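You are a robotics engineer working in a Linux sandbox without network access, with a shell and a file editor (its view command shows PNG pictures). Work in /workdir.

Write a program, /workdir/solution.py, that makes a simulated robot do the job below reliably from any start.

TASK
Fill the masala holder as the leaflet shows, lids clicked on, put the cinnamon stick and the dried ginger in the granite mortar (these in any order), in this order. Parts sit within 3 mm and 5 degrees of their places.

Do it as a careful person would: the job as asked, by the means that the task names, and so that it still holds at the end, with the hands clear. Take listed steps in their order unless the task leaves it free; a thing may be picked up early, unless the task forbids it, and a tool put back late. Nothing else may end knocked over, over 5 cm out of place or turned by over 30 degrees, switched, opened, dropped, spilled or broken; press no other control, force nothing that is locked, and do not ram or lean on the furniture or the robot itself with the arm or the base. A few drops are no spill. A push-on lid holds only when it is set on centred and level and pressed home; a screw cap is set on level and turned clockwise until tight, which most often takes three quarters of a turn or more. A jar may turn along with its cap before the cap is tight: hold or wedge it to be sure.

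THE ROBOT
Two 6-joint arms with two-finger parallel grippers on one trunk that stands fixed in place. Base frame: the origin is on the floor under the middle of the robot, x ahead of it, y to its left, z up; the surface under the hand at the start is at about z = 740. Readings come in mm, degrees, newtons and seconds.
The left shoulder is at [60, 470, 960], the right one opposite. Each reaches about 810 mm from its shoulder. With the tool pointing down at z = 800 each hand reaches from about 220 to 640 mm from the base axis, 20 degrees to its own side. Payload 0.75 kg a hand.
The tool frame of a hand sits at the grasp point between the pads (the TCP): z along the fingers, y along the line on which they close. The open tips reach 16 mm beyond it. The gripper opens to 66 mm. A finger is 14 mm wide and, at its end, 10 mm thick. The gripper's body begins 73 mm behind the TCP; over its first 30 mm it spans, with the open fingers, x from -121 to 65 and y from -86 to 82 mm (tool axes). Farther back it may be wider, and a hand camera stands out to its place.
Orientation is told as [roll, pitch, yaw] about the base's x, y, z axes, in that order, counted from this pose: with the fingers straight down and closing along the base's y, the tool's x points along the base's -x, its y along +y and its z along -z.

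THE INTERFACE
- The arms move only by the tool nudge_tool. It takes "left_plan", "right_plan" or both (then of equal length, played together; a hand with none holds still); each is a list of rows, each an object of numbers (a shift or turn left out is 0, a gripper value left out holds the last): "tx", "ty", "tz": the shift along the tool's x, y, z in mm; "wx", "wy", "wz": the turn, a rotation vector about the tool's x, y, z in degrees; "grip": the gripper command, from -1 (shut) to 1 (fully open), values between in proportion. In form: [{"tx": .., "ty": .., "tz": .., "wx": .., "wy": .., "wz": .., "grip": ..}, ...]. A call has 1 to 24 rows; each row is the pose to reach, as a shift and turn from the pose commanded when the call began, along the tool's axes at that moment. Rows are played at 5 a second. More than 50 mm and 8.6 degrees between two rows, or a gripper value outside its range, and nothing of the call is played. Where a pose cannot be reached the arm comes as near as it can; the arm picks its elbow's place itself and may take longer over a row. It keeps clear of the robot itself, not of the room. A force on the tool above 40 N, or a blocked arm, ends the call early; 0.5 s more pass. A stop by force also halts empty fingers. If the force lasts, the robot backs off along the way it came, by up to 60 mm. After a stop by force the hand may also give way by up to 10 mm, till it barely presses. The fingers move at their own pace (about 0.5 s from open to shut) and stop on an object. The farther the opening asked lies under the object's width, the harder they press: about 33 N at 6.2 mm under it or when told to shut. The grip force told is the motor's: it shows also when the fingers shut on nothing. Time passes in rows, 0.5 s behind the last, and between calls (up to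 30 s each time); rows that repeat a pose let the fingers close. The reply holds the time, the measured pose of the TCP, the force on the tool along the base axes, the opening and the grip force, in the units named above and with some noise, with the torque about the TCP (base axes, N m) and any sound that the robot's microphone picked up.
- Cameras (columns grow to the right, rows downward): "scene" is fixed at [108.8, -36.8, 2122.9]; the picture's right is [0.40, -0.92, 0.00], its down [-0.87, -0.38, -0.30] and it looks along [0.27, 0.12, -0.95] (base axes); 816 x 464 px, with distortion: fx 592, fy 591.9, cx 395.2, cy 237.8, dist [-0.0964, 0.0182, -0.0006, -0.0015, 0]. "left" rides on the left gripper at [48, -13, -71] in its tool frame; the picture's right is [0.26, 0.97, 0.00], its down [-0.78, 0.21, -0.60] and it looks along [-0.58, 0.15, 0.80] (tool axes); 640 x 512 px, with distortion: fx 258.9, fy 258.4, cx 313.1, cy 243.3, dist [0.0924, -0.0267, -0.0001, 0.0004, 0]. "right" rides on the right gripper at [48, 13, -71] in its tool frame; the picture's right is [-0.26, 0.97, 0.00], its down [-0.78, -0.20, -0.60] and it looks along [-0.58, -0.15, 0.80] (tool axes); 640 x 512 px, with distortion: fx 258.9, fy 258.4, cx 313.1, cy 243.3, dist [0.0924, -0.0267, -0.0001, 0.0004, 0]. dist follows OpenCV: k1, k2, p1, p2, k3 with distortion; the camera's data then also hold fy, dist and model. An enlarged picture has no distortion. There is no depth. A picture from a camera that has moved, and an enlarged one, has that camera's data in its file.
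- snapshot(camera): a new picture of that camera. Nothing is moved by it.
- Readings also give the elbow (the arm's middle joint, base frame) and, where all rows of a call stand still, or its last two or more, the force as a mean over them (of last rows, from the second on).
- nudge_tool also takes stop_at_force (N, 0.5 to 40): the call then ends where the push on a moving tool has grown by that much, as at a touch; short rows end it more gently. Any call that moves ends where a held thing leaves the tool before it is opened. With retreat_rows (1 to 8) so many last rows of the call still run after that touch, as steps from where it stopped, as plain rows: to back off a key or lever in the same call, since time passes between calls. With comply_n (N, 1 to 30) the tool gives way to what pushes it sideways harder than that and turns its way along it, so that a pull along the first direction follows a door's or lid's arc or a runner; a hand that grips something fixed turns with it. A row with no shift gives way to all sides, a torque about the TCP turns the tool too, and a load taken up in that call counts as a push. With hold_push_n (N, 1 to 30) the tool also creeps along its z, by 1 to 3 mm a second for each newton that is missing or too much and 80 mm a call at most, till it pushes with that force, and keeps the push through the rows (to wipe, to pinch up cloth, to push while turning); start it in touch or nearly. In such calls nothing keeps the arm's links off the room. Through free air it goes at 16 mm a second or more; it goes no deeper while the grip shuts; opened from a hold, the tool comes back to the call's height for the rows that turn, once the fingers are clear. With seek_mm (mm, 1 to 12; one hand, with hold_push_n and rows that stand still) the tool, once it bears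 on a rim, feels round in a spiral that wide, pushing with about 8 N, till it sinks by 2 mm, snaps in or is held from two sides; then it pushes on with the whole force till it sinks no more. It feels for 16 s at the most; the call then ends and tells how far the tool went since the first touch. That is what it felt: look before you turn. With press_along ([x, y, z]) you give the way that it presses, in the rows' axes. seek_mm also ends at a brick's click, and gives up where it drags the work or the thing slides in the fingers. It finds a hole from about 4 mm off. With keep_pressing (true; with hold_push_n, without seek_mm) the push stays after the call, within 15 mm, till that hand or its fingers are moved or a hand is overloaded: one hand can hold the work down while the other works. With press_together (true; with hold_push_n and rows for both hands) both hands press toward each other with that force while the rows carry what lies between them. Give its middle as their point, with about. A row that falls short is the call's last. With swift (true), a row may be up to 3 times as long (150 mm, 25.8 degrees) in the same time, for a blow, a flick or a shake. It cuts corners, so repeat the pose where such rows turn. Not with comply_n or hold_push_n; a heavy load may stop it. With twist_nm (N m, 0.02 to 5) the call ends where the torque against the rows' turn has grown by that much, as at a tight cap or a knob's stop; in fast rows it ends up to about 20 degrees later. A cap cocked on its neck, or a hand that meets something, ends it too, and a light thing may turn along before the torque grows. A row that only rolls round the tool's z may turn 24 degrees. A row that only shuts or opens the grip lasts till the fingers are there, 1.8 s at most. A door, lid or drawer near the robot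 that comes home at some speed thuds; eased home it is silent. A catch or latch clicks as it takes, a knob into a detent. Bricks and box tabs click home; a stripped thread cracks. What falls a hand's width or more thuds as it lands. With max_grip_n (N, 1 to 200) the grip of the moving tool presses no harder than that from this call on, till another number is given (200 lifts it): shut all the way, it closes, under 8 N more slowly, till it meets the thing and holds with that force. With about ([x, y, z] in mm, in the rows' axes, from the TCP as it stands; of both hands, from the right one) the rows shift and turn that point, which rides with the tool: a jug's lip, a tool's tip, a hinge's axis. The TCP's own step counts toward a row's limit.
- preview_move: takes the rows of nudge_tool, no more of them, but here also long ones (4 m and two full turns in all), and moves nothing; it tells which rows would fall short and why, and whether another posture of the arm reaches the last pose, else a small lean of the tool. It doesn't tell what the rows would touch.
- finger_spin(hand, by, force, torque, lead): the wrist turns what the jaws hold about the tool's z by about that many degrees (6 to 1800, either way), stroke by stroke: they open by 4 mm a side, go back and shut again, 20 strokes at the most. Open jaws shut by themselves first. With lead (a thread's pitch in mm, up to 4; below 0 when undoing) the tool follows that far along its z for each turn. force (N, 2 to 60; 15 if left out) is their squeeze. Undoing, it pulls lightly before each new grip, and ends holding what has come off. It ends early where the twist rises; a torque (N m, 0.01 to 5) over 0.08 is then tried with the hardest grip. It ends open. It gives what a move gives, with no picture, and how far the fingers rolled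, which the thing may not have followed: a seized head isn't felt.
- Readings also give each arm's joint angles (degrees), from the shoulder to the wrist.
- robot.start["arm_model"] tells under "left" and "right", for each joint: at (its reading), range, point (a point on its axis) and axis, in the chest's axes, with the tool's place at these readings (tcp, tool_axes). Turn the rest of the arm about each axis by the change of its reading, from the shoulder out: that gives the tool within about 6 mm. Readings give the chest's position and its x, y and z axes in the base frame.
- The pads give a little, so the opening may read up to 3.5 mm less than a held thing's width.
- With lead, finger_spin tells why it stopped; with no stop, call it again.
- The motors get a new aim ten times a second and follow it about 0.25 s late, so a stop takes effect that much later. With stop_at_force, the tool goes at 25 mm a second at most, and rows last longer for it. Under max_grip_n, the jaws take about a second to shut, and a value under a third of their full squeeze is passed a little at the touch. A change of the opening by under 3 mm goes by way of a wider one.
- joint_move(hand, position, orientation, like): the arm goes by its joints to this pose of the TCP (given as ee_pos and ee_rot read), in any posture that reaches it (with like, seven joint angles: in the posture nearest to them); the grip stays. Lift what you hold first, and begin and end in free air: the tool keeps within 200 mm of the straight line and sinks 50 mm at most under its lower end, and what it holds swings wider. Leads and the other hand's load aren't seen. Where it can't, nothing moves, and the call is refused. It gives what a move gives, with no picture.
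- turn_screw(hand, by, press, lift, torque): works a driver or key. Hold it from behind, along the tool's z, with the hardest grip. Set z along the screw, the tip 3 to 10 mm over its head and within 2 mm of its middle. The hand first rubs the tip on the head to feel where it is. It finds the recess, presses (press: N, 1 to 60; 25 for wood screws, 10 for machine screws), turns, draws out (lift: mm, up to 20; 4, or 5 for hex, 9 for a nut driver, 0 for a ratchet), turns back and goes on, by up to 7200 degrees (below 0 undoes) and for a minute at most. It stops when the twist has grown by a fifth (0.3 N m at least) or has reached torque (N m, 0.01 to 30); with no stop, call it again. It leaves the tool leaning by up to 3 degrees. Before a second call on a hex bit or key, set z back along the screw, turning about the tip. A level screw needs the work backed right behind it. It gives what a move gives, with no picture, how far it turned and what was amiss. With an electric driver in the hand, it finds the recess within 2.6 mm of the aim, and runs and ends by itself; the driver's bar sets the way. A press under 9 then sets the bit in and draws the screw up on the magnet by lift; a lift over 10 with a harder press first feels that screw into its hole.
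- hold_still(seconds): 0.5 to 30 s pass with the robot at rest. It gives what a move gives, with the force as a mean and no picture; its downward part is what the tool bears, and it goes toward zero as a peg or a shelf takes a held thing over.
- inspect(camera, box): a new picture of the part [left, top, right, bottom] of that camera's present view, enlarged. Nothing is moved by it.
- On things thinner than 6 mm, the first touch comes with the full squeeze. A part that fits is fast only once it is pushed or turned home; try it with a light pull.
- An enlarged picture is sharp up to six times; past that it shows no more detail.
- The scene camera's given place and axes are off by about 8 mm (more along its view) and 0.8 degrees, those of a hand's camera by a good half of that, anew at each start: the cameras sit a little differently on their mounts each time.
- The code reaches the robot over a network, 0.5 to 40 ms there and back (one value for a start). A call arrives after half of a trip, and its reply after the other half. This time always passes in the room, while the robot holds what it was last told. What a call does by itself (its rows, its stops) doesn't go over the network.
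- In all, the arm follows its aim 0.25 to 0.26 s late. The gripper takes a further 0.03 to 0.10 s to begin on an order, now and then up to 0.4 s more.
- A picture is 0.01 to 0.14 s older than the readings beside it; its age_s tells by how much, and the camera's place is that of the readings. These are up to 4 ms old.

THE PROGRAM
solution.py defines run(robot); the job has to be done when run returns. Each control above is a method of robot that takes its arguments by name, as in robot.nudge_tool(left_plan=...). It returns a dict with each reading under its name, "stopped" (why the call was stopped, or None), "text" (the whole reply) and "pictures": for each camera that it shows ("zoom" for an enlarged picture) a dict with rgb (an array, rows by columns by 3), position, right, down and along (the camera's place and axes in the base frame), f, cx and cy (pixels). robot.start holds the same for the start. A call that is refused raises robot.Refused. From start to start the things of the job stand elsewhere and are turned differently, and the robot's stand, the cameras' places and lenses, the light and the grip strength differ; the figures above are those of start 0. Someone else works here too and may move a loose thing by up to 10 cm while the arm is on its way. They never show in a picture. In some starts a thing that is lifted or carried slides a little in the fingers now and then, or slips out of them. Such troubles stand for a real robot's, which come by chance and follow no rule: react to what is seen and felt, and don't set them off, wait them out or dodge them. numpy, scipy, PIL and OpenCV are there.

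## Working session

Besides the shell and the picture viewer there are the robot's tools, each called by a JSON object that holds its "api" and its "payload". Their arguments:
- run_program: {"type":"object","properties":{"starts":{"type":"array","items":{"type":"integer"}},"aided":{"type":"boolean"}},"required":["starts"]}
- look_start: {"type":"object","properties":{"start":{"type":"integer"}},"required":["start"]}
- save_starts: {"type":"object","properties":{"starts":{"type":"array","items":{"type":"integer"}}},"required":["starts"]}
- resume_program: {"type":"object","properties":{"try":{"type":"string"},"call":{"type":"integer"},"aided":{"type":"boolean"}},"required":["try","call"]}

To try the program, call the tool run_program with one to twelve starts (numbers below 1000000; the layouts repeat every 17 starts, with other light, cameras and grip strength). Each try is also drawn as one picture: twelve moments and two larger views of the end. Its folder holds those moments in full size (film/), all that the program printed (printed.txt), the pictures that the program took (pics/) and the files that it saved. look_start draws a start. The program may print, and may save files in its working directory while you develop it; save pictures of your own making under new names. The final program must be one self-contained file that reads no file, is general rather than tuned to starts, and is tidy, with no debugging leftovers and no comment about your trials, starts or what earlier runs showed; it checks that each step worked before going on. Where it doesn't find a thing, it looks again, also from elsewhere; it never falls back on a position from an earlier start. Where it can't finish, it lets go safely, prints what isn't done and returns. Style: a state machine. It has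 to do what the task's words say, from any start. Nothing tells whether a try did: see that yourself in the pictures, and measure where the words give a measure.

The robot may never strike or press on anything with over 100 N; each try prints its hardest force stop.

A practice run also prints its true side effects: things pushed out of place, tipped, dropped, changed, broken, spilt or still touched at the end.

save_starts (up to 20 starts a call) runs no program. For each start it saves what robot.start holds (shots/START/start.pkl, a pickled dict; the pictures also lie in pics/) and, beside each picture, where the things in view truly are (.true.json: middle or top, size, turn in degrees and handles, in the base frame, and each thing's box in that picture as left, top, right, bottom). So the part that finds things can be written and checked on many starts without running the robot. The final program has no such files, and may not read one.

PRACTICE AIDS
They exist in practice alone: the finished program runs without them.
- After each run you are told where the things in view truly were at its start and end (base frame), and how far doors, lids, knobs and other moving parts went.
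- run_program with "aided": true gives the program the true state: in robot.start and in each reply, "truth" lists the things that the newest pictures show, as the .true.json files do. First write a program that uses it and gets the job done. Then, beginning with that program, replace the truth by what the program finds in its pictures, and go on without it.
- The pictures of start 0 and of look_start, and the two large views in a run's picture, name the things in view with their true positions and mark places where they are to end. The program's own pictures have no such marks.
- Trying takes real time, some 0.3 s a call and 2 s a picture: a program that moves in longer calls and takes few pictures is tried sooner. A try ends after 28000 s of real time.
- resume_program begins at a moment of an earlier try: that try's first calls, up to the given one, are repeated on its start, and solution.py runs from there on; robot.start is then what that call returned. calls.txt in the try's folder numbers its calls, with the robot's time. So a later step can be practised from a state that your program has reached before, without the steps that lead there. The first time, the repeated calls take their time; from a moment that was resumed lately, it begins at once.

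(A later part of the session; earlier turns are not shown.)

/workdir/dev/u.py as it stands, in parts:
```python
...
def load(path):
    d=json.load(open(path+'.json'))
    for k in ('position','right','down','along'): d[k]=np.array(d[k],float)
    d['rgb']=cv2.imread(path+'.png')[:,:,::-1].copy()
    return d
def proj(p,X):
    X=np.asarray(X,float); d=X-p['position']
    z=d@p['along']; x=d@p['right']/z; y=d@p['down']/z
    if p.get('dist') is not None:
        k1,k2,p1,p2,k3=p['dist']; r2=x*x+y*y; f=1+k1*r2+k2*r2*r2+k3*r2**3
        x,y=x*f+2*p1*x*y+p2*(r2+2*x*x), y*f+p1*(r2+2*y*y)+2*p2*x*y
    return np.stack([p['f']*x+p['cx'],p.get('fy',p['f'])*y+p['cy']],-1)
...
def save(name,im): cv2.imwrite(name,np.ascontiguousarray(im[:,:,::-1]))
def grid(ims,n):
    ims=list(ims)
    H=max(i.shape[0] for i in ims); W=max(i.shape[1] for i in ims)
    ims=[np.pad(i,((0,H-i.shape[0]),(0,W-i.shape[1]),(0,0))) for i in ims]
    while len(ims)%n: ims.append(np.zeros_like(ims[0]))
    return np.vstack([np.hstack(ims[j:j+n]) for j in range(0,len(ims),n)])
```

{"api": "run_program", "payload": {"starts": [0,1,2,3,4,5,6,7,8,9,10,11], "aided": true}}

```text
start 0: the program ran to its end; ended at 82 s after 64 calls; force stops 0; side effects: none; picture: runs/010_start0/film.png
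truly, at the start (base frame, mm): teak masala holder middle [499.0, 66.0, 756.0], turned -90.0 degrees; clove tin middle [389.0, 362.0, 772.0], turned -88.0 degrees; cardamom tin middle [310.0, 316.0, 772.0], turned 137.0 degrees; pepper tin middle [567.0, 404.0, 772.0], turned -119.0 degrees; tea leaf tin middle [318.0, 58.0, 772.0], turned -107.0 degrees; granite mortar middle [452.0, -243.0, 773.0], turned 107.0 degrees; granite pestle middle [571.0, -214.0, 760.0], turned -90.0 degrees; wooden scoop middle [321.0, -157.0, 755.0], turned -95.0 degrees; steel tin lid middle [654.0, 162.0, 753.0], turned 120.0 degrees; steel tin lid middle [444.0, 501.0, 751.0], turned -99.0 degrees; steel tin lid middle [652.0, 403.0, 753.0], turned 110.0 degrees; steel tin lid middle [558.0, 564.0, 747.0], turned -8.0 degrees; cinnamon stick middle [584.0, 295.0, 754.0], turned 70.0 degrees; dried ginger middle [335.0, 166.0, 754.0], turned -42.0 degrees; cream work board middle [484.0, 66.0, 745.0], turned -90.0 degrees
truly, at the end (base frame, mm): teak masala holder middle [499.0, 66.0, 756.0], turned -90.0 degrees; clove tin middle [389.0, 362.0, 772.0], turned -88.0 degrees; cardamom tin middle [310.0, 316.0, 772.0], turned 137.0 degrees; pepper tin middle [567.0, 404.0, 772.0], turned -119.0 degrees; tea leaf tin middle [318.0, 58.0, 772.0], turned -107.0 degrees; granite mortar middle [452.0, -243.0, 773.0], turned 107.0 degrees; granite pestle middle [571.0, -214.0, 760.0], turned -90.0 degrees; wooden scoop middle [321.0, -157.0, 755.0], turned -95.0 degrees; steel tin lid middle [654.0, 162.0, 753.0], turned 120.0 degrees; steel tin lid middle [444.0, 501.0, 751.0], turned -99.0 degrees; steel tin lid middle [652.0, 403.0, 753.0], turned 110.0 degrees; steel tin lid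 middle [558.0, 564.0, 747.0], turned -8.0 degrees; cinnamon stick middle [584.0, 295.0, 754.0], turned 70.0 degrees; dried ginger middle [335.0, 166.0, 754.0], turned -42.0 degrees

start 1: the program ran to its end; ended at 84 s after 62 calls; force stops 0; side effects: none; picture: runs/010_start1/film.png
truly, at the start (base frame, mm): teak masala holder middle [497.0, -32.0, 756.0], turned -90.0 degrees; clove tin middle [356.0, 126.0, 772.0], turned 179.0 degrees; cardamom tin middle [346.0, 354.0, 772.0], turned -101.0 degrees; pepper tin middle [449.0, 235.0, 772.0], turned -141.0 degrees; tea leaf tin middle [645.0, 370.0, 772.0], turned -52.0 degrees; granite mortar middle [458.0, -310.0, 773.0], turned -16.0 degrees; granite pestle middle [570.0, -312.0, 760.0], turned -90.0 degrees; wooden scoop middle [325.0, -292.0, 755.0], turned 118.0 degrees; steel tin lid middle [539.0, 358.0, 753.0], turned 80.0 degrees; steel tin lid middle [721.0, 291.0, 747.0], turned -3.0 degrees; steel tin lid middle [685.0, 120.0, 751.0], turned -29.0 degrees; steel tin lid middle [455.0, 375.0, 753.0], turned -97.0 degrees; cinnamon stick middle [309.0, 268.0, 754.0], turned -96.0 degrees; dried ginger middle [322.0, -185.0, 754.0], turned -2.0 degrees; cream work board middle [482.0, -32.0, 745.0], turned -90.0 degrees
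truly, at the end (base frame, mm): teak masala holder middle [497.0, -32.0, 756.0], turned -90.0 degrees; clove tin middle [356.0, 126.0, 772.0], turned 179.0 degrees; cardamom tin middle [346.0, 354.0, 772.0], turned -101.0 degrees; pepper tin middle [449.0, 235.0, 772.0], turned -141.0 degrees; tea leaf tin middle [645.0, 370.0, 772.0], turned -52.0 degrees; granite mortar middle [458.0, -310.0, 773.0], turned -16.0 degrees; granite pestle middle [570.0, -312.0, 760.0], turned -90.0 degrees; wooden scoop middle [325.0, -292.0, 755.0], turned 118.0 degrees; steel tin lid middle [539.0, 358.0, 753.0], turned 80.0 degrees; steel tin lid middle [721.0, 291.0, 747.0], turned -3.0 degrees; steel tin lid middle [685.0, 120.0, 751.0], turned -29.0 degrees; steel tin lid middle [455.0, 375.0, 753.0], turned -97.0 degrees; cinnamon stick middle [309.0, 268.0, 754.0], turned -96.0 degrees; dried ginger middle [322.0, -185.0, 754.0], turned -2.0 degrees

start 2: the program ran to its end; ended at 82 s after 64 calls; force stops 0; side effects: none; picture: runs/010_start2/film.png
truly, at the start (base frame, mm): teak masala holder middle [447.0, 68.0, 756.0], turned -90.0 degrees; clove tin middle [503.0, 519.0, 766.0], turned 74.0 degrees; cardamom tin middle [282.0, 269.0, 772.0], turned -125.0 degrees; pepper tin middle [358.0, 310.0, 772.0], turned 145.0 degrees; tea leaf tin middle [646.0, 408.0, 766.0], turned -73.0 degrees; granite mortar middle [426.0, -265.0, 773.0], turned -141.0 degrees; granite pestle middle [520.0, -212.0, 760.0], turned -90.0 degrees; wooden scoop middle [303.0, -249.0, 755.0], turned 33.0 degrees; steel tin lid middle [541.0, 432.0, 753.0], turned 4.0 degrees; steel tin lid middle [534.0, 286.0, 753.0], turned 97.0 degrees; steel tin lid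 middle [635.0, 253.0, 751.0], turned 153.0 degrees; steel tin lid middle [369.0, 479.0, 753.0], turned 40.0 degrees; cinnamon stick middle [599.0, 136.0, 754.0], turned -13.0 degrees; dried ginger middle [379.0, -147.0, 754.0], turned 128.0 degrees; cream work board middle [432.0, 68.0, 745.0], turned -90.0 degrees
truly, at the end (base frame, mm): teak masala holder middle [447.0, 68.0, 756.0], turned -90.0 degrees; clove tin middle [503.0, 519.0, 766.0], turned 74.0 degrees; cardamom tin middle [282.0, 269.0, 772.0], turned -125.0 degrees; pepper tin middle [358.0, 310.0, 772.0], turned 145.0 degrees; tea leaf tin middle [646.0, 408.0, 766.0], turned -73.0 degrees; granite mortar middle [426.0, -265.0, 773.0], turned -141.0 degrees; granite pestle middle [520.0, -212.0, 760.0], turned -90.0 degrees; wooden scoop middle [303.0, -249.0, 755.0], turned 33.0 degrees; steel tin lid middle [541.0, 432.0, 753.0], turned 4.0 degrees; steel tin lid middle [534.0, 286.0, 753.0], turned 97.0 degrees; steel tin lid middle [635.0, 253.0, 751.0], turned 153.0 degrees; steel tin lid middle [369.0, 479.0, 753.0], turned 40.0 degrees; cinnamon stick middle [599.0, 136.0, 754.0], turned -13.0 degrees; dried ginger middle [379.0, -147.0, 754.0], turned 128.0 degrees

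start 3: the program ran to its end; ended at 85 s after 64 calls; force stops 0; side effects: none; picture: runs/010_start3/film.png
truly, at the start (base frame, mm): teak masala holder middle [497.0, 18.0, 756.0], turned -90.0 degrees; clove tin middle [371.0, 235.0, 772.0], turned 60.0 degrees; cardamom tin middle [333.0, 70.0, 772.0], turned 66.0 degrees; pepper tin middle [360.0, 386.0, 772.0], turned -15.0 degrees; tea leaf tin middle [355.0, 155.0, 772.0], turned -95.0 degrees; granite mortar middle [477.0, -334.0, 773.0], turned -130.0 degrees; granite pestle middle [570.0, -262.0, 760.0], turned -90.0 degrees; wooden scoop middle [328.0, -285.0, 755.0], turned -68.0 degrees; steel tin lid middle [724.0, 267.0, 747.0], turned -129.0 degrees; steel tin lid middle [519.0, 447.0, 752.0], turned -17.0 degrees; steel tin lid middle [682.0, 92.0, 751.0], turned 22.0 degrees; steel tin lid middle [562.0, 257.0, 753.0], turned 125.0 degrees; cinnamon stick middle [382.0, 312.0, 754.0], turned -164.0 degrees; dried ginger middle [306.0, 272.0, 754.0], turned -140.0 degrees; cream work board middle [482.0, 18.0, 745.0], turned -90.0 degrees
truly, at the end (base frame, mm): teak masala holder middle [497.0, 18.0, 756.0], turned -90.0 degrees; clove tin middle [436.0, 257.0, 772.0], turned 56.0 degrees; cardamom tin middle [333.0, 70.0, 772.0], turned 66.0 degrees; pepper tin middle [360.0, 386.0, 772.0], turned -15.0 degrees; tea leaf tin middle [355.0, 155.0, 772.0], turned -95.0 degrees; granite mortar middle [477.0, -334.0, 773.0], turned -130.0 degrees; granite pestle middle [570.0, -262.0, 760.0], turned -90.0 degrees; wooden scoop middle [328.0, -285.0, 755.0], turned -68.0 degrees; steel tin lid middle [724.0, 267.0, 747.0], turned -129.0 degrees; steel tin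 lid middle [519.0, 447.0, 752.0], turned -17.0 degrees; steel tin lid middle [682.0, 92.0, 751.0], turned 22.0 degrees; steel tin lid middle [562.0, 257.0, 753.0], turned 125.0 degrees; cinnamon stick middle [382.0, 312.0, 754.0], turned -164.0 degrees; dried ginger middle [306.0, 272.0, 754.0], turned -140.0 degrees

start 4: the program ran to its end; ended at 80 s after 62 calls; force stops 0; side effects: none; picture: runs/010_start4/film.png
truly, at the start (base frame, mm): teak masala holder middle [461.0, 62.0, 756.0], turned -87.0 degrees; clove tin middle [349.0, 466.0, 772.0], turned 38.0 degrees; cardamom tin middle [347.0, 332.0, 772.0], turned 25.0 degrees; pepper tin middle [308.0, 203.0, 772.0], turned 162.0 degrees; tea leaf tin middle [553.0, 353.0, 772.0], turned 49.0 degrees; granite mortar middle [388.0, -180.0, 773.0], turned -88.0 degrees; granite pestle middle [546.0, -215.0, 760.0], turned -87.0 degrees; wooden scoop middle [325.0, -278.0, 755.0], turned -149.0 degrees; steel tin lid middle [545.0, 523.0, 747.0], turned -4.0 degrees; steel tin lid middle [633.0, 184.0, 752.0], turned -58.0 degrees; steel tin lid middle [428.0, 470.0, 753.0], turned -84.0 degrees; steel tin lid middle [627.0, 274.0, 752.0], turned -30.0 degrees; cinnamon stick middle [466.0, -141.0, 754.0], turned 138.0 degrees; dried ginger middle [283.0, -38.0, 754.0], turned 45.0 degrees; cream work board middle [446.0, 61.0, 745.0], turned -87.0 degrees
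truly, at the end (base frame, mm): teak masala holder middle [461.0, 62.0, 756.0], turned -87.0 degrees; clove tin middle [349.0, 466.0, 772.0], turned 38.0 degrees; cardamom tin middle [347.0, 332.0, 772.0], turned 25.0 degrees; pepper tin middle [308.0, 203.0, 772.0], turned 162.0 degrees; tea leaf tin middle [553.0, 353.0, 772.0], turned 49.0 degrees; granite mortar middle [388.0, -180.0, 773.0], turned -88.0 degrees; granite pestle middle [546.0, -215.0, 760.0], turned -87.0 degrees; wooden scoop middle [325.0, -278.0, 755.0], turned -149.0 degrees; steel tin lid middle [545.0, 523.0, 747.0], turned -4.0 degrees; steel tin lid middle [633.0, 184.0, 752.0], turned -58.0 degrees; steel tin lid middle [428.0, 470.0, 753.0], turned -84.0 degrees; steel tin lid middle [627.0, 274.0, 752.0], turned -30.0 degrees; cinnamon stick middle [466.0, -141.0, 754.0], turned 138.0 degrees; dried ginger middle [283.0, -38.0, 754.0], turned 45.0 degrees

start 5: the program ran to its end; ended at 80 s after 67 calls; force stops 0; side effects: none; picture: runs/010_start5/film.png
truly, at the start (base frame, mm): teak masala holder middle [497.0, 68.0, 756.0], turned -90.0 degrees; clove tin middle [572.0, 501.0, 770.0], turned 171.0 degrees; cardamom tin middle [335.0, 298.0, 772.0], turned 130.0 degrees; pepper tin middle [625.0, 296.0, 772.0], turned -132.0 degrees; tea leaf tin middle [344.0, 214.0, 772.0], turned 3.0 degrees; granite mortar middle [452.0, -177.0, 773.0], turned 90.0 degrees; granite pestle middle [570.0, -212.0, 760.0], turned -90.0 degrees; wooden scoop middle [406.0, -286.0, 755.0], turned -118.0 degrees; steel tin lid middle [721.0, 365.0, 747.0], turned -57.0 degrees; steel tin lid middle [612.0, 405.0, 753.0], turned 117.0 degrees; steel tin lid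 middle [507.0, 507.0, 751.0], turned -178.0 degrees; steel tin lid middle [376.0, 449.0, 753.0], turned -95.0 degrees; cinnamon stick middle [341.0, -161.0, 754.0], turned -45.0 degrees; dried ginger middle [328.0, -60.0, 754.0], turned 140.0 degrees; cream work board middle [482.0, 68.0, 745.0], turned -90.0 degrees
truly, at the end (base frame, mm): teak masala holder middle [497.0, 68.0, 756.0], turned -90.0 degrees; clove tin middle [572.0, 501.0, 770.0], turned 171.0 degrees; cardamom tin middle [335.0, 298.0, 772.0], turned 130.0 degrees; pepper tin middle [625.0, 296.0, 772.0], turned -132.0 degrees; tea leaf tin middle [344.0, 214.0, 772.0], turned 3.0 degrees; granite mortar middle [452.0, -177.0, 773.0], turned 90.0 degrees; granite pestle middle [570.0, -212.0, 760.0], turned -90.0 degrees; wooden scoop middle [406.0, -286.0, 755.0], turned -118.0 degrees; steel tin lid middle [721.0, 365.0, 747.0], turned -57.0 degrees; steel tin lid middle [612.0, 405.0, 753.0], turned 117.0 degrees; steel tin lid middle [507.0, 507.0, 751.0], turned -178.0 degrees; steel tin lid middle [376.0, 449.0, 753.0], turned -95.0 degrees; cinnamon stick middle [341.0, -161.0, 754.0], turned -45.0 degrees; dried ginger middle [328.0, -60.0, 754.0], turned 140.0 degrees

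start 6: the program ran to its end; ended at 83 s after 70 calls; force stops 0; side effects: none; picture: runs/010_start6/film.png
truly, at the start (base frame, mm): teak masala holder middle [547.0, 18.0, 756.0], turned -90.0 degrees; clove tin middle [366.0, 191.0, 772.0], turned -140.0 degrees; cardamom tin middle [554.0, 423.0, 772.0], turned 83.0 degrees; pepper tin middle [479.0, 374.0, 772.0], turned 61.0 degrees; tea leaf tin middle [763.0, 362.0, 766.0], turned 40.0 degrees; granite mortar middle [495.0, -351.0, 773.0], turned -81.0 degrees; granite pestle middle [620.0, -262.0, 760.0], turned -90.0 degrees; wooden scoop middle [521.0, -241.0, 755.0], turned 135.0 degrees; steel tin lid middle [701.0, 469.0, 747.0], turned -23.0 degrees; steel tin lid middle [545.0, 268.0, 753.0], turned -163.0 degrees; steel tin lid middle [654.0, 360.0, 753.0], turned -33.0 degrees; steel tin lid middle [735.0, 227.0, 751.0], turned -151.0 degrees; cinnamon stick middle [404.0, 30.0, 754.0], turned 88.0 degrees; dried ginger middle [391.0, -77.0, 754.0], turned -102.0 degrees; cream work board middle [532.0, 18.0, 745.0], turned -90.0 degrees
truly, at the end (base frame, mm): teak masala holder middle [547.0, 18.0, 756.0], turned -90.0 degrees; clove tin middle [366.0, 191.0, 772.0], turned -140.0 degrees; cardamom tin middle [554.0, 423.0, 772.0], turned 83.0 degrees; pepper tin middle [479.0, 374.0, 772.0], turned 61.0 degrees; tea leaf tin middle [763.0, 362.0, 766.0], turned 40.0 degrees; granite mortar middle [495.0, -351.0, 773.0], turned -81.0 degrees; granite pestle middle [620.0, -262.0, 760.0], turned -90.0 degrees; wooden scoop middle [521.0, -241.0, 755.0], turned 135.0 degrees; steel tin lid middle [701.0, 469.0, 747.0], turned -23.0 degrees; steel tin lid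 middle [545.0, 268.0, 753.0], turned -163.0 degrees; steel tin lid middle [654.0, 360.0, 753.0], turned -33.0 degrees; steel tin lid middle [735.0, 227.0, 751.0], turned -151.0 degrees; cinnamon stick middle [404.0, 30.0, 754.0], turned 88.0 degrees; dried ginger middle [391.0, -77.0, 754.0], turned -102.0 degrees

start 7: the program ran to its end; ended at 88 s after 64 calls; force stops 0; side effects: none; picture: runs/010_start7/film.png
truly, at the start (base frame, mm): teak masala holder middle [485.0, -75.0, 756.0], turned -90.0 degrees; clove tin middle [638.0, 48.0, 772.0], turned 157.0 degrees; cardamom tin middle [350.0, 146.0, 772.0], turned -95.0 degrees; pepper tin middle [358.0, 325.0, 772.0], turned 14.0 degrees; tea leaf tin middle [698.0, -172.0, 766.0], turned 91.0 degrees; granite mortar middle [466.0, -342.0, 773.0], turned -178.0 degrees; granite pestle middle [557.0, -355.0, 760.0], turned -90.0 degrees; wooden scoop middle [327.0, -284.0, 755.0], turned -51.0 degrees; steel tin lid middle [479.0, 326.0, 753.0], turned 48.0 degrees; steel tin lid middle [427.0, 240.0, 753.0], turned -73.0 degrees; steel tin lid middle [655.0, 330.0, 752.0], turned 31.0 degrees; steel tin lid middle [718.0, 175.0, 747.0], turned -46.0 degrees; cinnamon stick middle [321.0, -86.0, 754.0], turned -85.0 degrees; dried ginger middle [318.0, -140.0, 754.0], turned 150.0 degrees; cream work board middle [470.0, -75.0, 745.0], turned -90.0 degrees
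truly, at the end (base frame, mm): teak masala holder middle [485.0, -75.0, 756.0], turned -90.0 degrees; clove tin middle [638.0, 48.0, 772.0], turned 157.0 degrees; cardamom tin middle [350.0, 146.0, 772.0], turned -95.0 degrees; pepper tin middle [358.0, 325.0, 772.0], turned 14.0 degrees; tea leaf tin middle [698.0, -172.0, 766.0], turned 91.0 degrees; granite mortar middle [466.0, -342.0, 773.0], turned -178.0 degrees; granite pestle middle [557.0, -355.0, 760.0], turned -90.0 degrees; wooden scoop middle [327.0, -284.0, 755.0], turned -51.0 degrees; steel tin lid middle [479.0, 326.0, 753.0], turned 48.0 degrees; steel tin lid middle [427.0, 240.0, 753.0], turned -73.0 degrees; steel tin lid middle [655.0, 330.0, 752.0], turned 31.0 degrees; steel tin lid middle [718.0, 175.0, 747.0], turned -46.0 degrees; cinnamon stick middle [321.0, -86.0, 754.0], turned -85.0 degrees; dried ginger middle [318.0, -140.0, 754.0], turned 150.0 degrees

start 8: the program ran to its end; ended at 77 s after 64 calls; force stops 0; side effects: none; picture: runs/010_start8/film.png
truly, at the start (base frame, mm): teak masala holder middle [507.0, -44.0, 756.0], turned -90.0 degrees; clove tin middle [318.0, 127.0, 772.0], turned 178.0 degrees; cardamom tin middle [538.0, 458.0, 766.0], turned -74.0 degrees; pepper tin middle [436.0, 388.0, 770.0], turned 169.0 degrees; tea leaf tin middle [694.0, 76.0, 769.0], turned -119.0 degrees; granite mortar middle [475.0, -339.0, 773.0], turned -160.0 degrees; granite pestle middle [581.0, -324.0, 760.0], turned -90.0 degrees; wooden scoop middle [355.0, -227.0, 755.0], turned 113.0 degrees; steel tin lid middle [513.0, 289.0, 753.0], turned -9.0 degrees; steel tin lid middle [489.0, 189.0, 753.0], turned 137.0 degrees; steel tin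 lid middle [655.0, 331.0, 753.0], turned 54.0 degrees; steel tin lid middle [662.0, 190.0, 753.0], turned -102.0 degrees; cinnamon stick middle [377.0, 191.0, 754.0], turned -138.0 degrees; dried ginger middle [364.0, -66.0, 754.0], turned 20.0 degrees; cream work board middle [492.0, -44.0, 745.0], turned -90.0 degrees
truly, at the end (base frame, mm): teak masala holder middle [507.0, -44.0, 756.0], turned -90.0 degrees; clove tin middle [318.0, 127.0, 772.0], turned 178.0 degrees; cardamom tin middle [538.0, 458.0, 766.0], turned -74.0 degrees; pepper tin middle [436.0, 388.0, 770.0], turned 169.0 degrees; tea leaf tin middle [694.0, 76.0, 769.0], turned -119.0 degrees; granite mortar middle [475.0, -339.0, 773.0], turned -160.0 degrees; granite pestle middle [581.0, -324.0, 760.0], turned -90.0 degrees; wooden scoop middle [355.0, -227.0, 755.0], turned 113.0 degrees; steel tin lid middle [513.0, 289.0, 753.0], turned -9.0 degrees; steel tin lid middle [489.0, 189.0, 753.0], turned 137.0 degrees; steel tin lid middle [655.0, 331.0, 753.0], turned 54.0 degrees; steel tin lid middle [662.0, 190.0, 753.0], turned -102.0 degrees; cinnamon stick middle [377.0, 191.0, 754.0], turned -138.0 degrees; dried ginger middle [364.0, -66.0, 754.0], turned 20.0 degrees

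start 9: the program ran to its end; ended at 80 s after 63 calls; force stops 0; side effects: none; picture: runs/010_start9/film.png
truly, at the start (base frame, mm): teak masala holder middle [447.0, 68.0, 756.0], turned -90.0 degrees; clove tin middle [267.0, 461.0, 772.0], turned -105.0 degrees; cardamom tin middle [399.0, 506.0, 769.0], turned 19.0 degrees; pepper tin middle [281.0, 232.0, 772.0], turned -30.0 degrees; tea leaf tin middle [662.0, 174.0, 766.0], turned 45.0 degrees; granite mortar middle [299.0, -250.0, 773.0], turned -66.0 degrees; granite pestle middle [520.0, -212.0, 760.0], turned -90.0 degrees; wooden scoop middle [421.0, -282.0, 755.0], turned 149.0 degrees; steel tin lid middle [537.0, 542.0, 747.0], turned 145.0 degrees; steel tin lid middle [637.0, 81.0, 751.0], turned -42.0 degrees; steel tin lid middle [560.0, 362.0, 753.0], turned 123.0 degrees; steel tin lid middle [632.0, 268.0, 751.0], turned -12.0 degrees; cinnamon stick middle [279.0, 67.0, 754.0], turned 103.0 degrees; dried ginger middle [296.0, -29.0, 754.0], turned 113.0 degrees; cream work board middle [432.0, 68.0, 745.0], turned -90.0 degrees
truly, at the end (base frame, mm): teak masala holder middle [447.0, 68.0, 756.0], turned -90.0 degrees; clove tin middle [267.0, 461.0, 772.0], turned -105.0 degrees; cardamom tin middle [399.0, 506.0, 769.0], turned 19.0 degrees; pepper tin middle [281.0, 232.0, 772.0], turned -30.0 degrees; tea leaf tin middle [662.0, 174.0, 766.0], turned 45.0 degrees; granite mortar middle [299.0, -250.0, 773.0], turned -66.0 degrees; granite pestle middle [520.0, -212.0, 760.0], turned -90.0 degrees; wooden scoop middle [421.0, -282.0, 755.0], turned 149.0 degrees; steel tin lid middle [537.0, 542.0, 747.0], turned 145.0 degrees; steel tin lid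 middle [637.0, 81.0, 751.0], turned -42.0 degrees; steel tin lid middle [560.0, 362.0, 753.0], turned 123.0 degrees; steel tin lid middle [632.0, 268.0, 751.0], turned -12.0 degrees; cinnamon stick middle [279.0, 67.0, 754.0], turned 103.0 degrees; dried ginger middle [296.0, -29.0, 754.0], turned 113.0 degrees

start 10: the program ran to its end; ended at 81 s after 67 calls; force stops 0; side effects: none; picture: runs/010_start10/film.png
truly, at the start (base frame, mm): teak masala holder middle [553.0, -13.0, 756.0], turned -5.0 degrees; clove tin middle [562.0, 154.0, 772.0], turned 42.0 degrees; cardamom tin middle [658.0, 170.0, 772.0], turned -115.0 degrees; pepper tin middle [468.0, 263.0, 772.0], turned -168.0 degrees; tea leaf tin middle [716.0, 350.0, 766.0], turned 150.0 degrees; granite mortar middle [335.0, -270.0, 773.0], turned 170.0 degrees; granite pestle middle [570.0, -262.0, 760.0], turned -90.0 degrees; wooden scoop middle [454.0, -343.0, 755.0], turned 96.0 degrees; steel tin lid middle [335.0, 240.0, 753.0], turned 82.0 degrees; steel tin lid middle [397.0, 335.0, 753.0], turned -11.0 degrees; steel tin lid middle [643.0, 259.0, 753.0], turned -6.0 degrees; steel tin lid middle [460.0, 419.0, 753.0], turned 50.0 degrees; cinnamon stick middle [348.0, 172.0, 754.0], turned -79.0 degrees; dried ginger middle [516.0, -167.0, 754.0], turned 157.0 degrees; cream work board middle [482.0, 18.0, 745.0], turned -90.0 degrees
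truly, at the end (base frame, mm): teak masala holder middle [553.0, -13.0, 756.0], turned -5.0 degrees; clove tin middle [562.0, 154.0, 772.0], turned 42.0 degrees; cardamom tin middle [658.0, 170.0, 772.0], turned -115.0 degrees; pepper tin middle [468.0, 263.0, 772.0], turned -168.0 degrees; tea leaf tin middle [716.0, 350.0, 766.0], turned 150.0 degrees; granite mortar middle [335.0, -270.0, 773.0], turned 170.0 degrees; granite pestle middle [570.0, -262.0, 760.0], turned -90.0 degrees; wooden scoop middle [454.0, -343.0, 755.0], turned 96.0 degrees; steel tin lid middle [335.0, 240.0, 753.0], turned 82.0 degrees; steel tin lid middle [397.0, 335.0, 753.0], turned -11.0 degrees; steel tin lid middle [643.0, 259.0, 753.0], turned -6.0 degrees; steel tin lid middle [460.0, 419.0, 753.0], turned 50.0 degrees; cinnamon stick middle [348.0, 172.0, 754.0], turned -79.0 degrees; dried ginger middle [516.0, -167.0, 754.0], turned 157.0 degrees

start 11: the program ran to its end; ended at 79 s after 61 calls; force stops 0; side effects: none; picture: runs/010_start11/film.png
truly, at the start (base frame, mm): teak masala holder middle [494.0, 2.0, 756.0], turned -91.0 degrees; clove tin middle [423.0, 272.0, 772.0], turned 155.0 degrees; cardamom tin middle [346.0, 218.0, 772.0], turned -18.0 degrees; pepper tin middle [523.0, 234.0, 772.0], turned 180.0 degrees; tea leaf tin middle [657.0, 154.0, 772.0], turned -131.0 degrees; granite mortar middle [323.0, -263.0, 773.0], turned -9.0 degrees; granite pestle middle [561.0, -280.0, 760.0], turned -91.0 degrees; wooden scoop middle [614.0, -290.0, 755.0], turned -93.0 degrees; steel tin lid middle [562.0, 425.0, 753.0], turned 153.0 degrees; steel tin lid middle [418.0, 429.0, 753.0], turned -7.0 degrees; steel tin lid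 middle [597.0, 249.0, 753.0], turned 94.0 degrees; steel tin lid middle [650.0, 57.0, 753.0], turned -175.0 degrees; cinnamon stick middle [312.0, 0.0, 754.0], turned -141.0 degrees; dried ginger middle [637.0, -80.0, 754.0], turned 21.0 degrees; cream work board middle [479.0, 2.0, 745.0], turned -91.0 degrees
truly, at the end (base frame, mm): teak masala holder middle [494.0, 2.0, 756.0], turned -91.0 degrees; clove tin middle [423.0, 272.0, 772.0], turned 155.0 degrees; cardamom tin middle [346.0, 218.0, 772.0], turned -18.0 degrees; pepper tin middle [523.0, 234.0, 772.0], turned 180.0 degrees; tea leaf tin middle [657.0, 154.0, 772.0], turned -131.0 degrees; granite mortar middle [323.0, -263.0, 773.0], turned -9.0 degrees; granite pestle middle [561.0, -280.0, 760.0], turned -91.0 degrees; wooden scoop middle [614.0, -290.0, 755.0], turned -93.0 degrees; steel tin lid middle [562.0, 425.0, 753.0], turned 153.0 degrees; steel tin lid middle [418.0, 429.0, 753.0], turned -7.0 degrees; steel tin lid middle [597.0, 249.0, 753.0], turned 94.0 degrees; steel tin lid middle [650.0, 57.0, 753.0], turned -175.0 degrees; cinnamon stick middle [312.0, 0.0, 754.0], turned -141.0 degrees; dried ginger middle [637.0, -80.0, 754.0], turned 21.0 degrees
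```

{"api": "run_program", "payload": {"starts": [12,13,14,15,16], "aided": true}}

```text
start 12: the program ran to its end; ended at 85 s after 64 calls; force stops 0; side effects: none; picture: runs/011_start12/film.png
truly, at the start (base frame, mm): teak masala holder middle [495.0, 4.0, 756.0], turned -91.0 degrees; clove tin middle [657.0, 144.0, 772.0], turned -134.0 degrees; cardamom tin middle [314.0, 166.0, 772.0], turned 57.0 degrees; pepper tin middle [337.0, 96.0, 772.0], turned 90.0 degrees; tea leaf tin middle [310.0, 354.0, 772.0], turned 128.0 degrees; granite mortar middle [448.0, -241.0, 773.0], turned 89.0 degrees; granite pestle middle [565.0, -277.0, 760.0], turned -91.0 degrees; wooden scoop middle [475.0, -362.0, 755.0], turned -141.0 degrees; steel tin lid middle [459.0, 347.0, 753.0], turned 85.0 degrees; steel tin lid middle [616.0, 226.0, 753.0], turned 40.0 degrees; steel tin lid middle [650.0, 424.0, 752.0], turned -139.0 degrees; steel tin lid middle [715.0, 258.0, 747.0], turned 9.0 degrees; cinnamon stick middle [427.0, 207.0, 754.0], turned 152.0 degrees; dried ginger middle [348.0, -3.0, 754.0], turned 11.0 degrees; cream work board middle [480.0, 4.0, 745.0], turned -91.0 degrees
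truly, at the end (base frame, mm): teak masala holder middle [495.0, 4.0, 756.0], turned -91.0 degrees; clove tin middle [657.0, 144.0, 772.0], turned -134.0 degrees; cardamom tin middle [314.0, 166.0, 772.0], turned 57.0 degrees; pepper tin middle [337.0, 96.0, 772.0], turned 90.0 degrees; tea leaf tin middle [310.0, 354.0, 772.0], turned 128.0 degrees; granite mortar middle [448.0, -241.0, 773.0], turned 89.0 degrees; granite pestle middle [565.0, -277.0, 760.0], turned -91.0 degrees; wooden scoop middle [475.0, -362.0, 755.0], turned -141.0 degrees; steel tin lid middle [459.0, 347.0, 753.0], turned 85.0 degrees; steel tin lid middle [616.0, 226.0, 753.0], turned 40.0 degrees; steel tin lid middle [650.0, 424.0, 752.0], turned -139.0 degrees; steel tin lid middle [715.0, 258.0, 747.0], turned 9.0 degrees; cinnamon stick middle [427.0, 207.0, 754.0], turned 152.0 degrees; dried ginger middle [348.0, -3.0, 754.0], turned 11.0 degrees

start 13: the program ran to its end; ended at 79 s after 64 calls; force stops 0; side effects: none; picture: runs/011_start13/film.png
truly, at the start (base frame, mm): teak masala holder middle [509.0, 77.0, 756.0], turned -96.0 degrees; clove tin middle [410.0, 407.0, 772.0], turned -20.0 degrees; cardamom tin middle [614.0, 387.0, 772.0], turned -79.0 degrees; pepper tin middle [307.0, 424.0, 772.0], turned -133.0 degrees; tea leaf tin middle [696.0, 117.0, 766.0], turned 90.0 degrees; granite mortar middle [461.0, -234.0, 773.0], turned 116.0 degrees; granite pestle middle [570.0, -212.0, 760.0], turned -90.0 degrees; wooden scoop middle [363.0, -210.0, 755.0], turned 90.0 degrees; steel tin lid middle [544.0, 490.0, 753.0], turned 46.0 degrees; steel tin lid middle [684.0, 249.0, 751.0], turned 48.0 degrees; steel tin lid middle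 [541.0, 329.0, 753.0], turned 168.0 degrees; steel tin lid middle [699.0, 415.0, 747.0], turned -125.0 degrees; cinnamon stick middle [335.0, 64.0, 754.0], turned 40.0 degrees; dried ginger middle [324.0, 195.0, 754.0], turned 64.0 degrees; cream work board middle [482.0, 68.0, 745.0], turned -90.0 degrees
truly, at the end (base frame, mm): teak masala holder middle [509.0, 77.0, 756.0], turned -96.0 degrees; clove tin middle [410.0, 407.0, 772.0], turned -20.0 degrees; cardamom tin middle [614.0, 387.0, 772.0], turned -79.0 degrees; pepper tin middle [307.0, 424.0, 772.0], turned -133.0 degrees; tea leaf tin middle [696.0, 117.0, 766.0], turned 90.0 degrees; granite mortar middle [461.0, -234.0, 773.0], turned 116.0 degrees; granite pestle middle [570.0, -212.0, 760.0], turned -90.0 degrees; wooden scoop middle [363.0, -210.0, 755.0], turned 90.0 degrees; steel tin lid middle [544.0, 490.0, 753.0], turned 46.0 degrees; steel tin lid middle [684.0, 249.0, 751.0], turned 48.0 degrees; steel tin lid middle [541.0, 329.0, 753.0], turned 168.0 degrees; steel tin lid middle [699.0, 415.0, 747.0], turned -125.0 degrees; cinnamon stick middle [335.0, 64.0, 754.0], turned 40.0 degrees; dried ginger middle [324.0, 195.0, 754.0], turned 64.0 degrees

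start 14: the program ran to its end; ended at 80 s after 62 calls; force stops 0; side effects: none; picture: runs/011_start14/film.png
truly, at the start (base frame, mm): teak masala holder middle [533.0, -159.0, 756.0], turned -88.0 degrees; clove tin middle [566.0, 112.0, 772.0], turned -17.0 degrees; cardamom tin middle [442.0, 79.0, 772.0], turned -46.0 degrees; pepper tin middle [356.0, 202.0, 772.0], turned 15.0 degrees; tea leaf tin middle [395.0, 275.0, 772.0], turned -159.0 degrees; granite mortar middle [481.0, -453.0, 773.0], turned 169.0 degrees; granite pestle middle [567.0, -401.0, 760.0], turned -91.0 degrees; wooden scoop middle [353.0, -443.0, 755.0], turned -150.0 degrees; steel tin lid middle [327.0, 34.0, 753.0], turned -92.0 degrees; steel tin lid middle [485.0, 315.0, 751.0], turned 19.0 degrees; steel tin lid middle [599.0, 188.0, 753.0], turned -123.0 degrees; steel tin lid middle [597.0, 296.0, 753.0], turned 51.0 degrees; cinnamon stick middle [315.0, -43.0, 754.0], turned 63.0 degrees; dried ginger middle [333.0, -273.0, 754.0], turned 56.0 degrees; cream work board middle [485.0, -119.0, 745.0], turned -91.0 degrees
truly, at the end (base frame, mm): teak masala holder middle [533.0, -159.0, 756.0], turned -88.0 degrees; clove tin middle [566.0, 112.0, 772.0], turned -17.0 degrees; cardamom tin middle [442.0, 79.0, 772.0], turned -46.0 degrees; pepper tin middle [356.0, 202.0, 772.0], turned 15.0 degrees; tea leaf tin middle [395.0, 275.0, 772.0], turned -159.0 degrees; granite mortar middle [481.0, -453.0, 773.0], turned 169.0 degrees; granite pestle middle [567.0, -401.0, 760.0], turned -91.0 degrees; wooden scoop middle [353.0, -443.0, 755.0], turned -150.0 degrees; steel tin lid middle [327.0, 34.0, 753.0], turned -92.0 degrees; steel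 tin lid middle [485.0, 315.0, 751.0], turned 19.0 degrees; steel tin lid middle [599.0, 188.0, 753.0], turned -123.0 degrees; steel tin lid middle [597.0, 296.0, 753.0], turned 51.0 degrees; cinnamon stick middle [315.0, -43.0, 754.0], turned 63.0 degrees; dried ginger middle [333.0, -273.0, 754.0], turned 56.0 degrees

start 15: the program ran to its end; ended at 82 s after 62 calls; force stops 0; side effects: none; picture: runs/011_start15/film.png
truly, at the start (base frame, mm): teak masala holder middle [447.0, -32.0, 756.0], turned -90.0 degrees; clove tin middle [280.0, 130.0, 772.0], turned -56.0 degrees; cardamom tin middle [594.0, 93.0, 772.0], turned -94.0 degrees; pepper tin middle [413.0, 396.0, 771.0], turned 88.0 degrees; tea leaf tin middle [507.0, 402.0, 770.0], turned 101.0 degrees; granite mortar middle [410.0, -395.0, 773.0], turned 38.0 degrees; granite pestle middle [520.0, -312.0, 760.0], turned -90.0 degrees; wooden scoop middle [318.0, -243.0, 755.0], turned 175.0 degrees; steel tin lid middle [653.0, 184.0, 747.0], turned -114.0 degrees; steel tin lid middle [496.0, 318.0, 753.0], turned -87.0 degrees; steel tin lid middle [304.0, 353.0, 753.0], turned -100.0 degrees; steel tin lid middle [588.0, 301.0, 753.0], turned -87.0 degrees; cinnamon stick middle [601.0, -43.0, 754.0], turned 11.0 degrees; dried ginger middle [299.0, -182.0, 754.0], turned -126.0 degrees; cream work board middle [432.0, -32.0, 745.0], turned -90.0 degrees
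truly, at the end (base frame, mm): teak masala holder middle [447.0, -32.0, 756.0], turned -90.0 degrees; clove tin middle [280.0, 130.0, 772.0], turned -56.0 degrees; cardamom tin middle [594.0, 93.0, 772.0], turned -94.0 degrees; pepper tin middle [413.0, 396.0, 771.0], turned 88.0 degrees; tea leaf tin middle [507.0, 402.0, 770.0], turned 101.0 degrees; granite mortar middle [410.0, -395.0, 773.0], turned 38.0 degrees; granite pestle middle [520.0, -312.0, 760.0], turned -90.0 degrees; wooden scoop middle [318.0, -243.0, 755.0], turned 175.0 degrees; steel tin lid middle [653.0, 184.0, 747.0], turned -114.0 degrees; steel tin lid middle [496.0, 318.0, 753.0], turned -87.0 degrees; steel tin lid middle [304.0, 353.0, 753.0], turned -100.0 degrees; steel tin lid middle [588.0, 301.0, 753.0], turned -87.0 degrees; cinnamon stick middle [601.0, -43.0, 754.0], turned 11.0 degrees; dried ginger middle [299.0, -182.0, 754.0], turned -126.0 degrees

start 16: the program ran to its end; ended at 79 s after 63 calls; force stops 0; side effects: none; picture: runs/011_start16/film.png
truly, at the start (base frame, mm): teak masala holder middle [447.0, 68.0, 756.0], turned -90.0 degrees; clove tin middle [359.0, 501.0, 770.0], turned -83.0 degrees; cardamom tin middle [408.0, 381.0, 772.0], turned -63.0 degrees; pepper tin middle [262.0, 453.0, 772.0], turned -104.0 degrees; tea leaf tin middle [263.0, 244.0, 772.0], turned -52.0 degrees; granite mortar middle [402.0, -177.0, 773.0], turned 90.0 degrees; granite pestle middle [520.0, -212.0, 760.0], turned -90.0 degrees; wooden scoop middle [601.0, -99.0, 755.0], turned 77.0 degrees; steel tin lid middle [430.0, 458.0, 753.0], turned 0.0 degrees; steel tin lid middle [674.0, 168.0, 747.0], turned 1.0 degrees; steel tin lid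 middle [602.0, 268.0, 753.0], turned -156.0 degrees; steel tin lid middle [570.0, 461.0, 753.0], turned -83.0 degrees; cinnamon stick middle [586.0, 155.0, 754.0], turned -90.0 degrees; dried ginger middle [282.0, 133.0, 754.0], turned 6.0 degrees; cream work board middle [432.0, 68.0, 745.0], turned -90.0 degrees
truly, at the end (base frame, mm): teak masala holder middle [447.0, 68.0, 756.0], turned -90.0 degrees; clove tin middle [359.0, 501.0, 770.0], turned -83.0 degrees; cardamom tin middle [408.0, 381.0, 772.0], turned -63.0 degrees; pepper tin middle [262.0, 453.0, 772.0], turned -104.0 degrees; tea leaf tin middle [263.0, 244.0, 772.0], turned -52.0 degrees; granite mortar middle [402.0, -177.0, 773.0], turned 90.0 degrees; granite pestle middle [520.0, -212.0, 760.0], turned -90.0 degrees; wooden scoop middle [601.0, -99.0, 755.0], turned 77.0 degrees; steel tin lid middle [430.0, 458.0, 753.0], turned 0.0 degrees; steel tin lid middle [674.0, 168.0, 747.0], turned 1.0 degrees; steel tin lid middle [602.0, 268.0, 753.0], turned -156.0 degrees; steel tin lid middle [570.0, 461.0, 753.0], turned -83.0 degrees; cinnamon stick middle [586.0, 155.0, 754.0], turned -90.0 degrees; dried ginger middle [282.0, 133.0, 754.0], turned 6.0 degrees
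```

```bash
cd /workdir
cat > dev/data.py <<'E'
import sys; sys.path.insert(0,'/workdir/dev')
from u import *
def run_data(s):
    d=glob.glob(f'/workdir/runs/01[01]_start{s}')[0]; L=pickle.load(open(d+'/log.pkl','rb'))
    F=[f for f in sorted(glob.glob(d+'/pics/*.png')) if '/000_' not in f]; E=[e for e in L if 'pic' in e]; assert len(E)==len(F)
    for e,f in zip(E,F): e['pic']['rgb']=cv2.imread(f)[:,:,::-1].copy(); e['file']=f
    truth=[e for e in L if 'truth' in e][0]['truth']
    return E,truth
E
cat > /tmp/v.py <<'E'
from data import *
ims=[]
for s in range(17):
    E,T=run_data(s); acc=0
    out=np.zeros((590,1220,3),np.uint8)
    xs=820-np.arange(590.); ys=660-np.arange(1220.); X=np.stack(np.broadcast_arrays(xs[:,None],ys[None,:],750.),-1)
    for e in E:
        if e['tag']=='tile':
            uv=proj(e['pic'],X).astype(np.float32); H,W=e['pic']['rgb'].shape[:2]; m=(uv[...,0]>0)&(uv[...,0]<W-1)&(uv[...,1]>0)&(uv[...,1]<H-1)
            out[m]=cv2.remap(e['pic']['rgb'],uv[...,0],uv[...,1],cv2.INTER_LINEAR)[m]
    cv2.putText(out,'%d n=%d'%(s,sum(e['tag']=='tile' for e in E)),(10,40),0,1.3,(255,0,0),3)
    ims.append(cv2.resize(out,None,fx=.52,fy=.52,interpolation=cv2.INTER_AREA))
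save('/tmp/m.png',grid(ims,3))
E
PYTHONPATH=dev python /tmp/v.py
```

```text
Traceback (most recent call last):
  File "/tmp/v.py", line 1, in <module>
    from data import *
  File "/workdir/dev/data.py", line 2, in <module>
    from u import *
  File "/workdir/dev/u.py", line 1, in <module>
    import json, numpy as np, cv2, pickle, glob
ModuleNotFoundError: No module named 'cv2'
```

View /tmp/m.png

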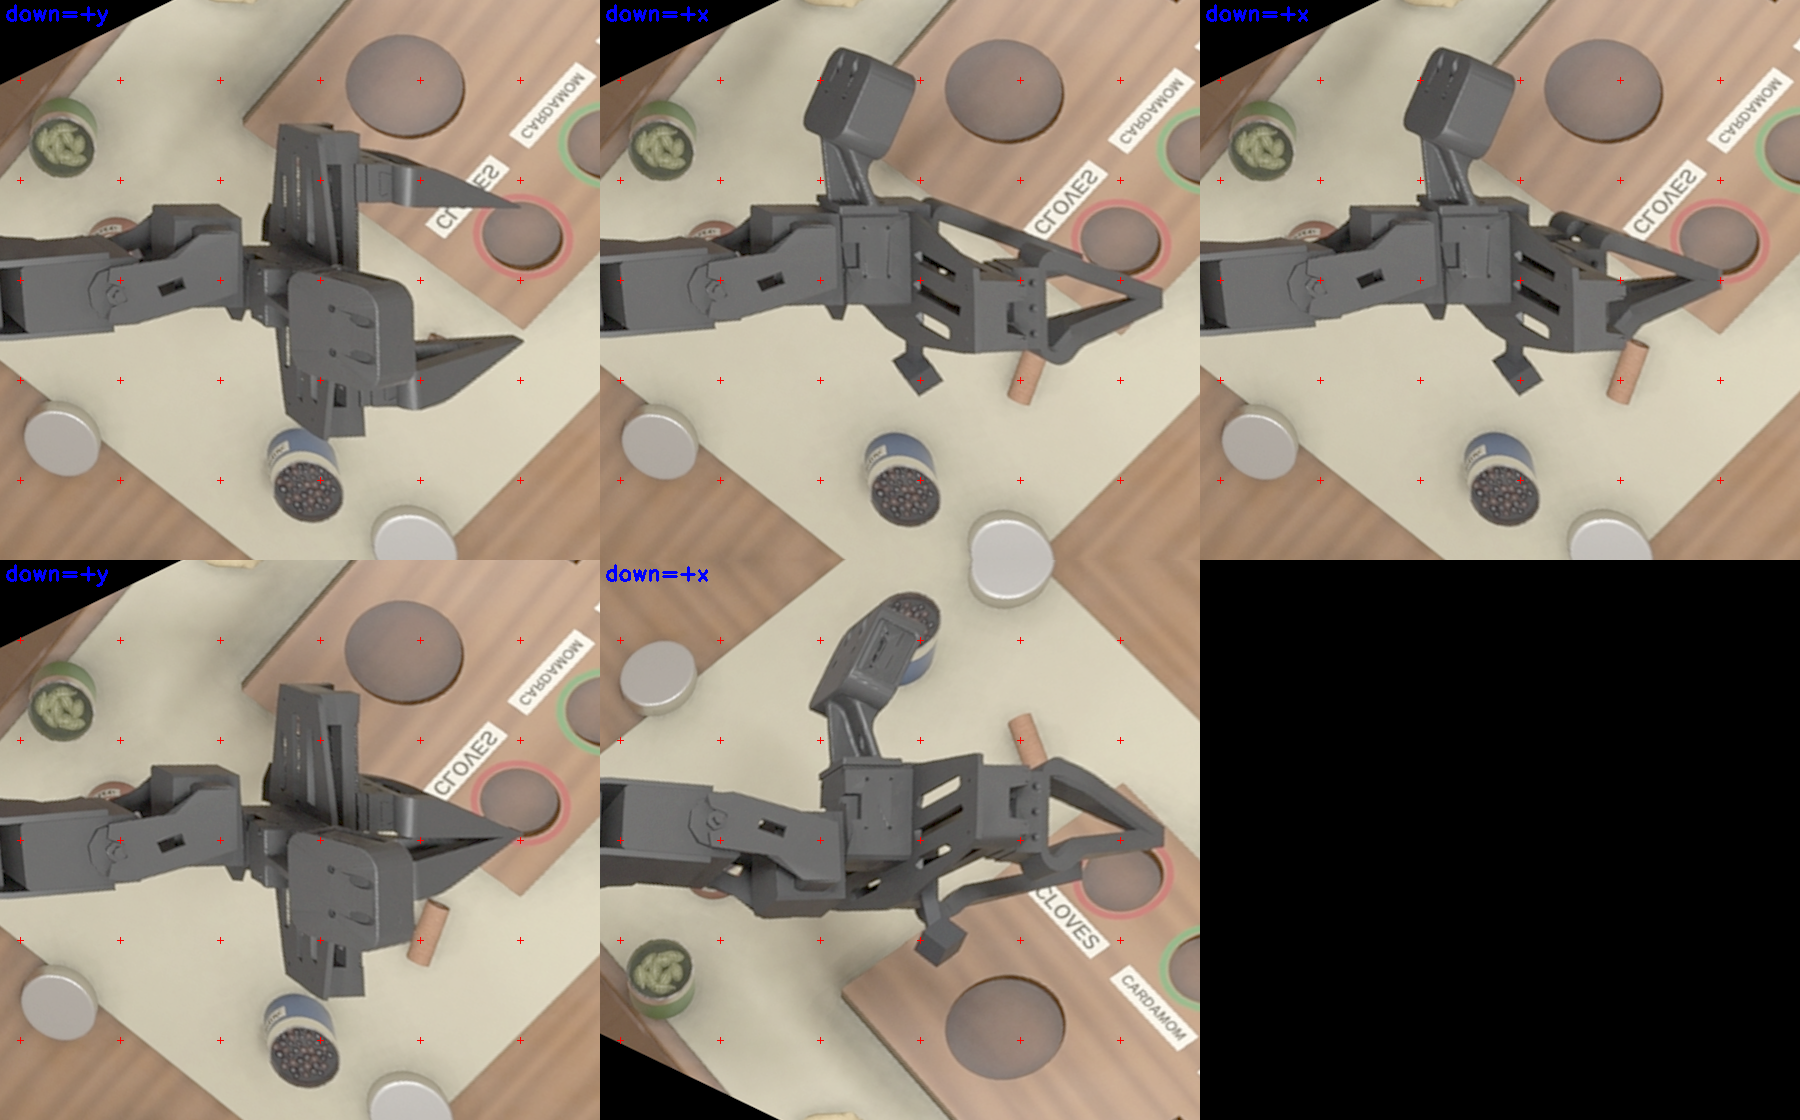

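```bash
cd /workdir; echo $PYTHONPATH; cat > py <<'E'
#!/bin/bash
rm -f /tmp/m.png /tmp/m2.png
PYTHONPATH=$PYTHONPATH:/workdir/dev exec python "$@"
E
chmod +x py; ./py /tmp/v.py
```

```text
(no output)
```

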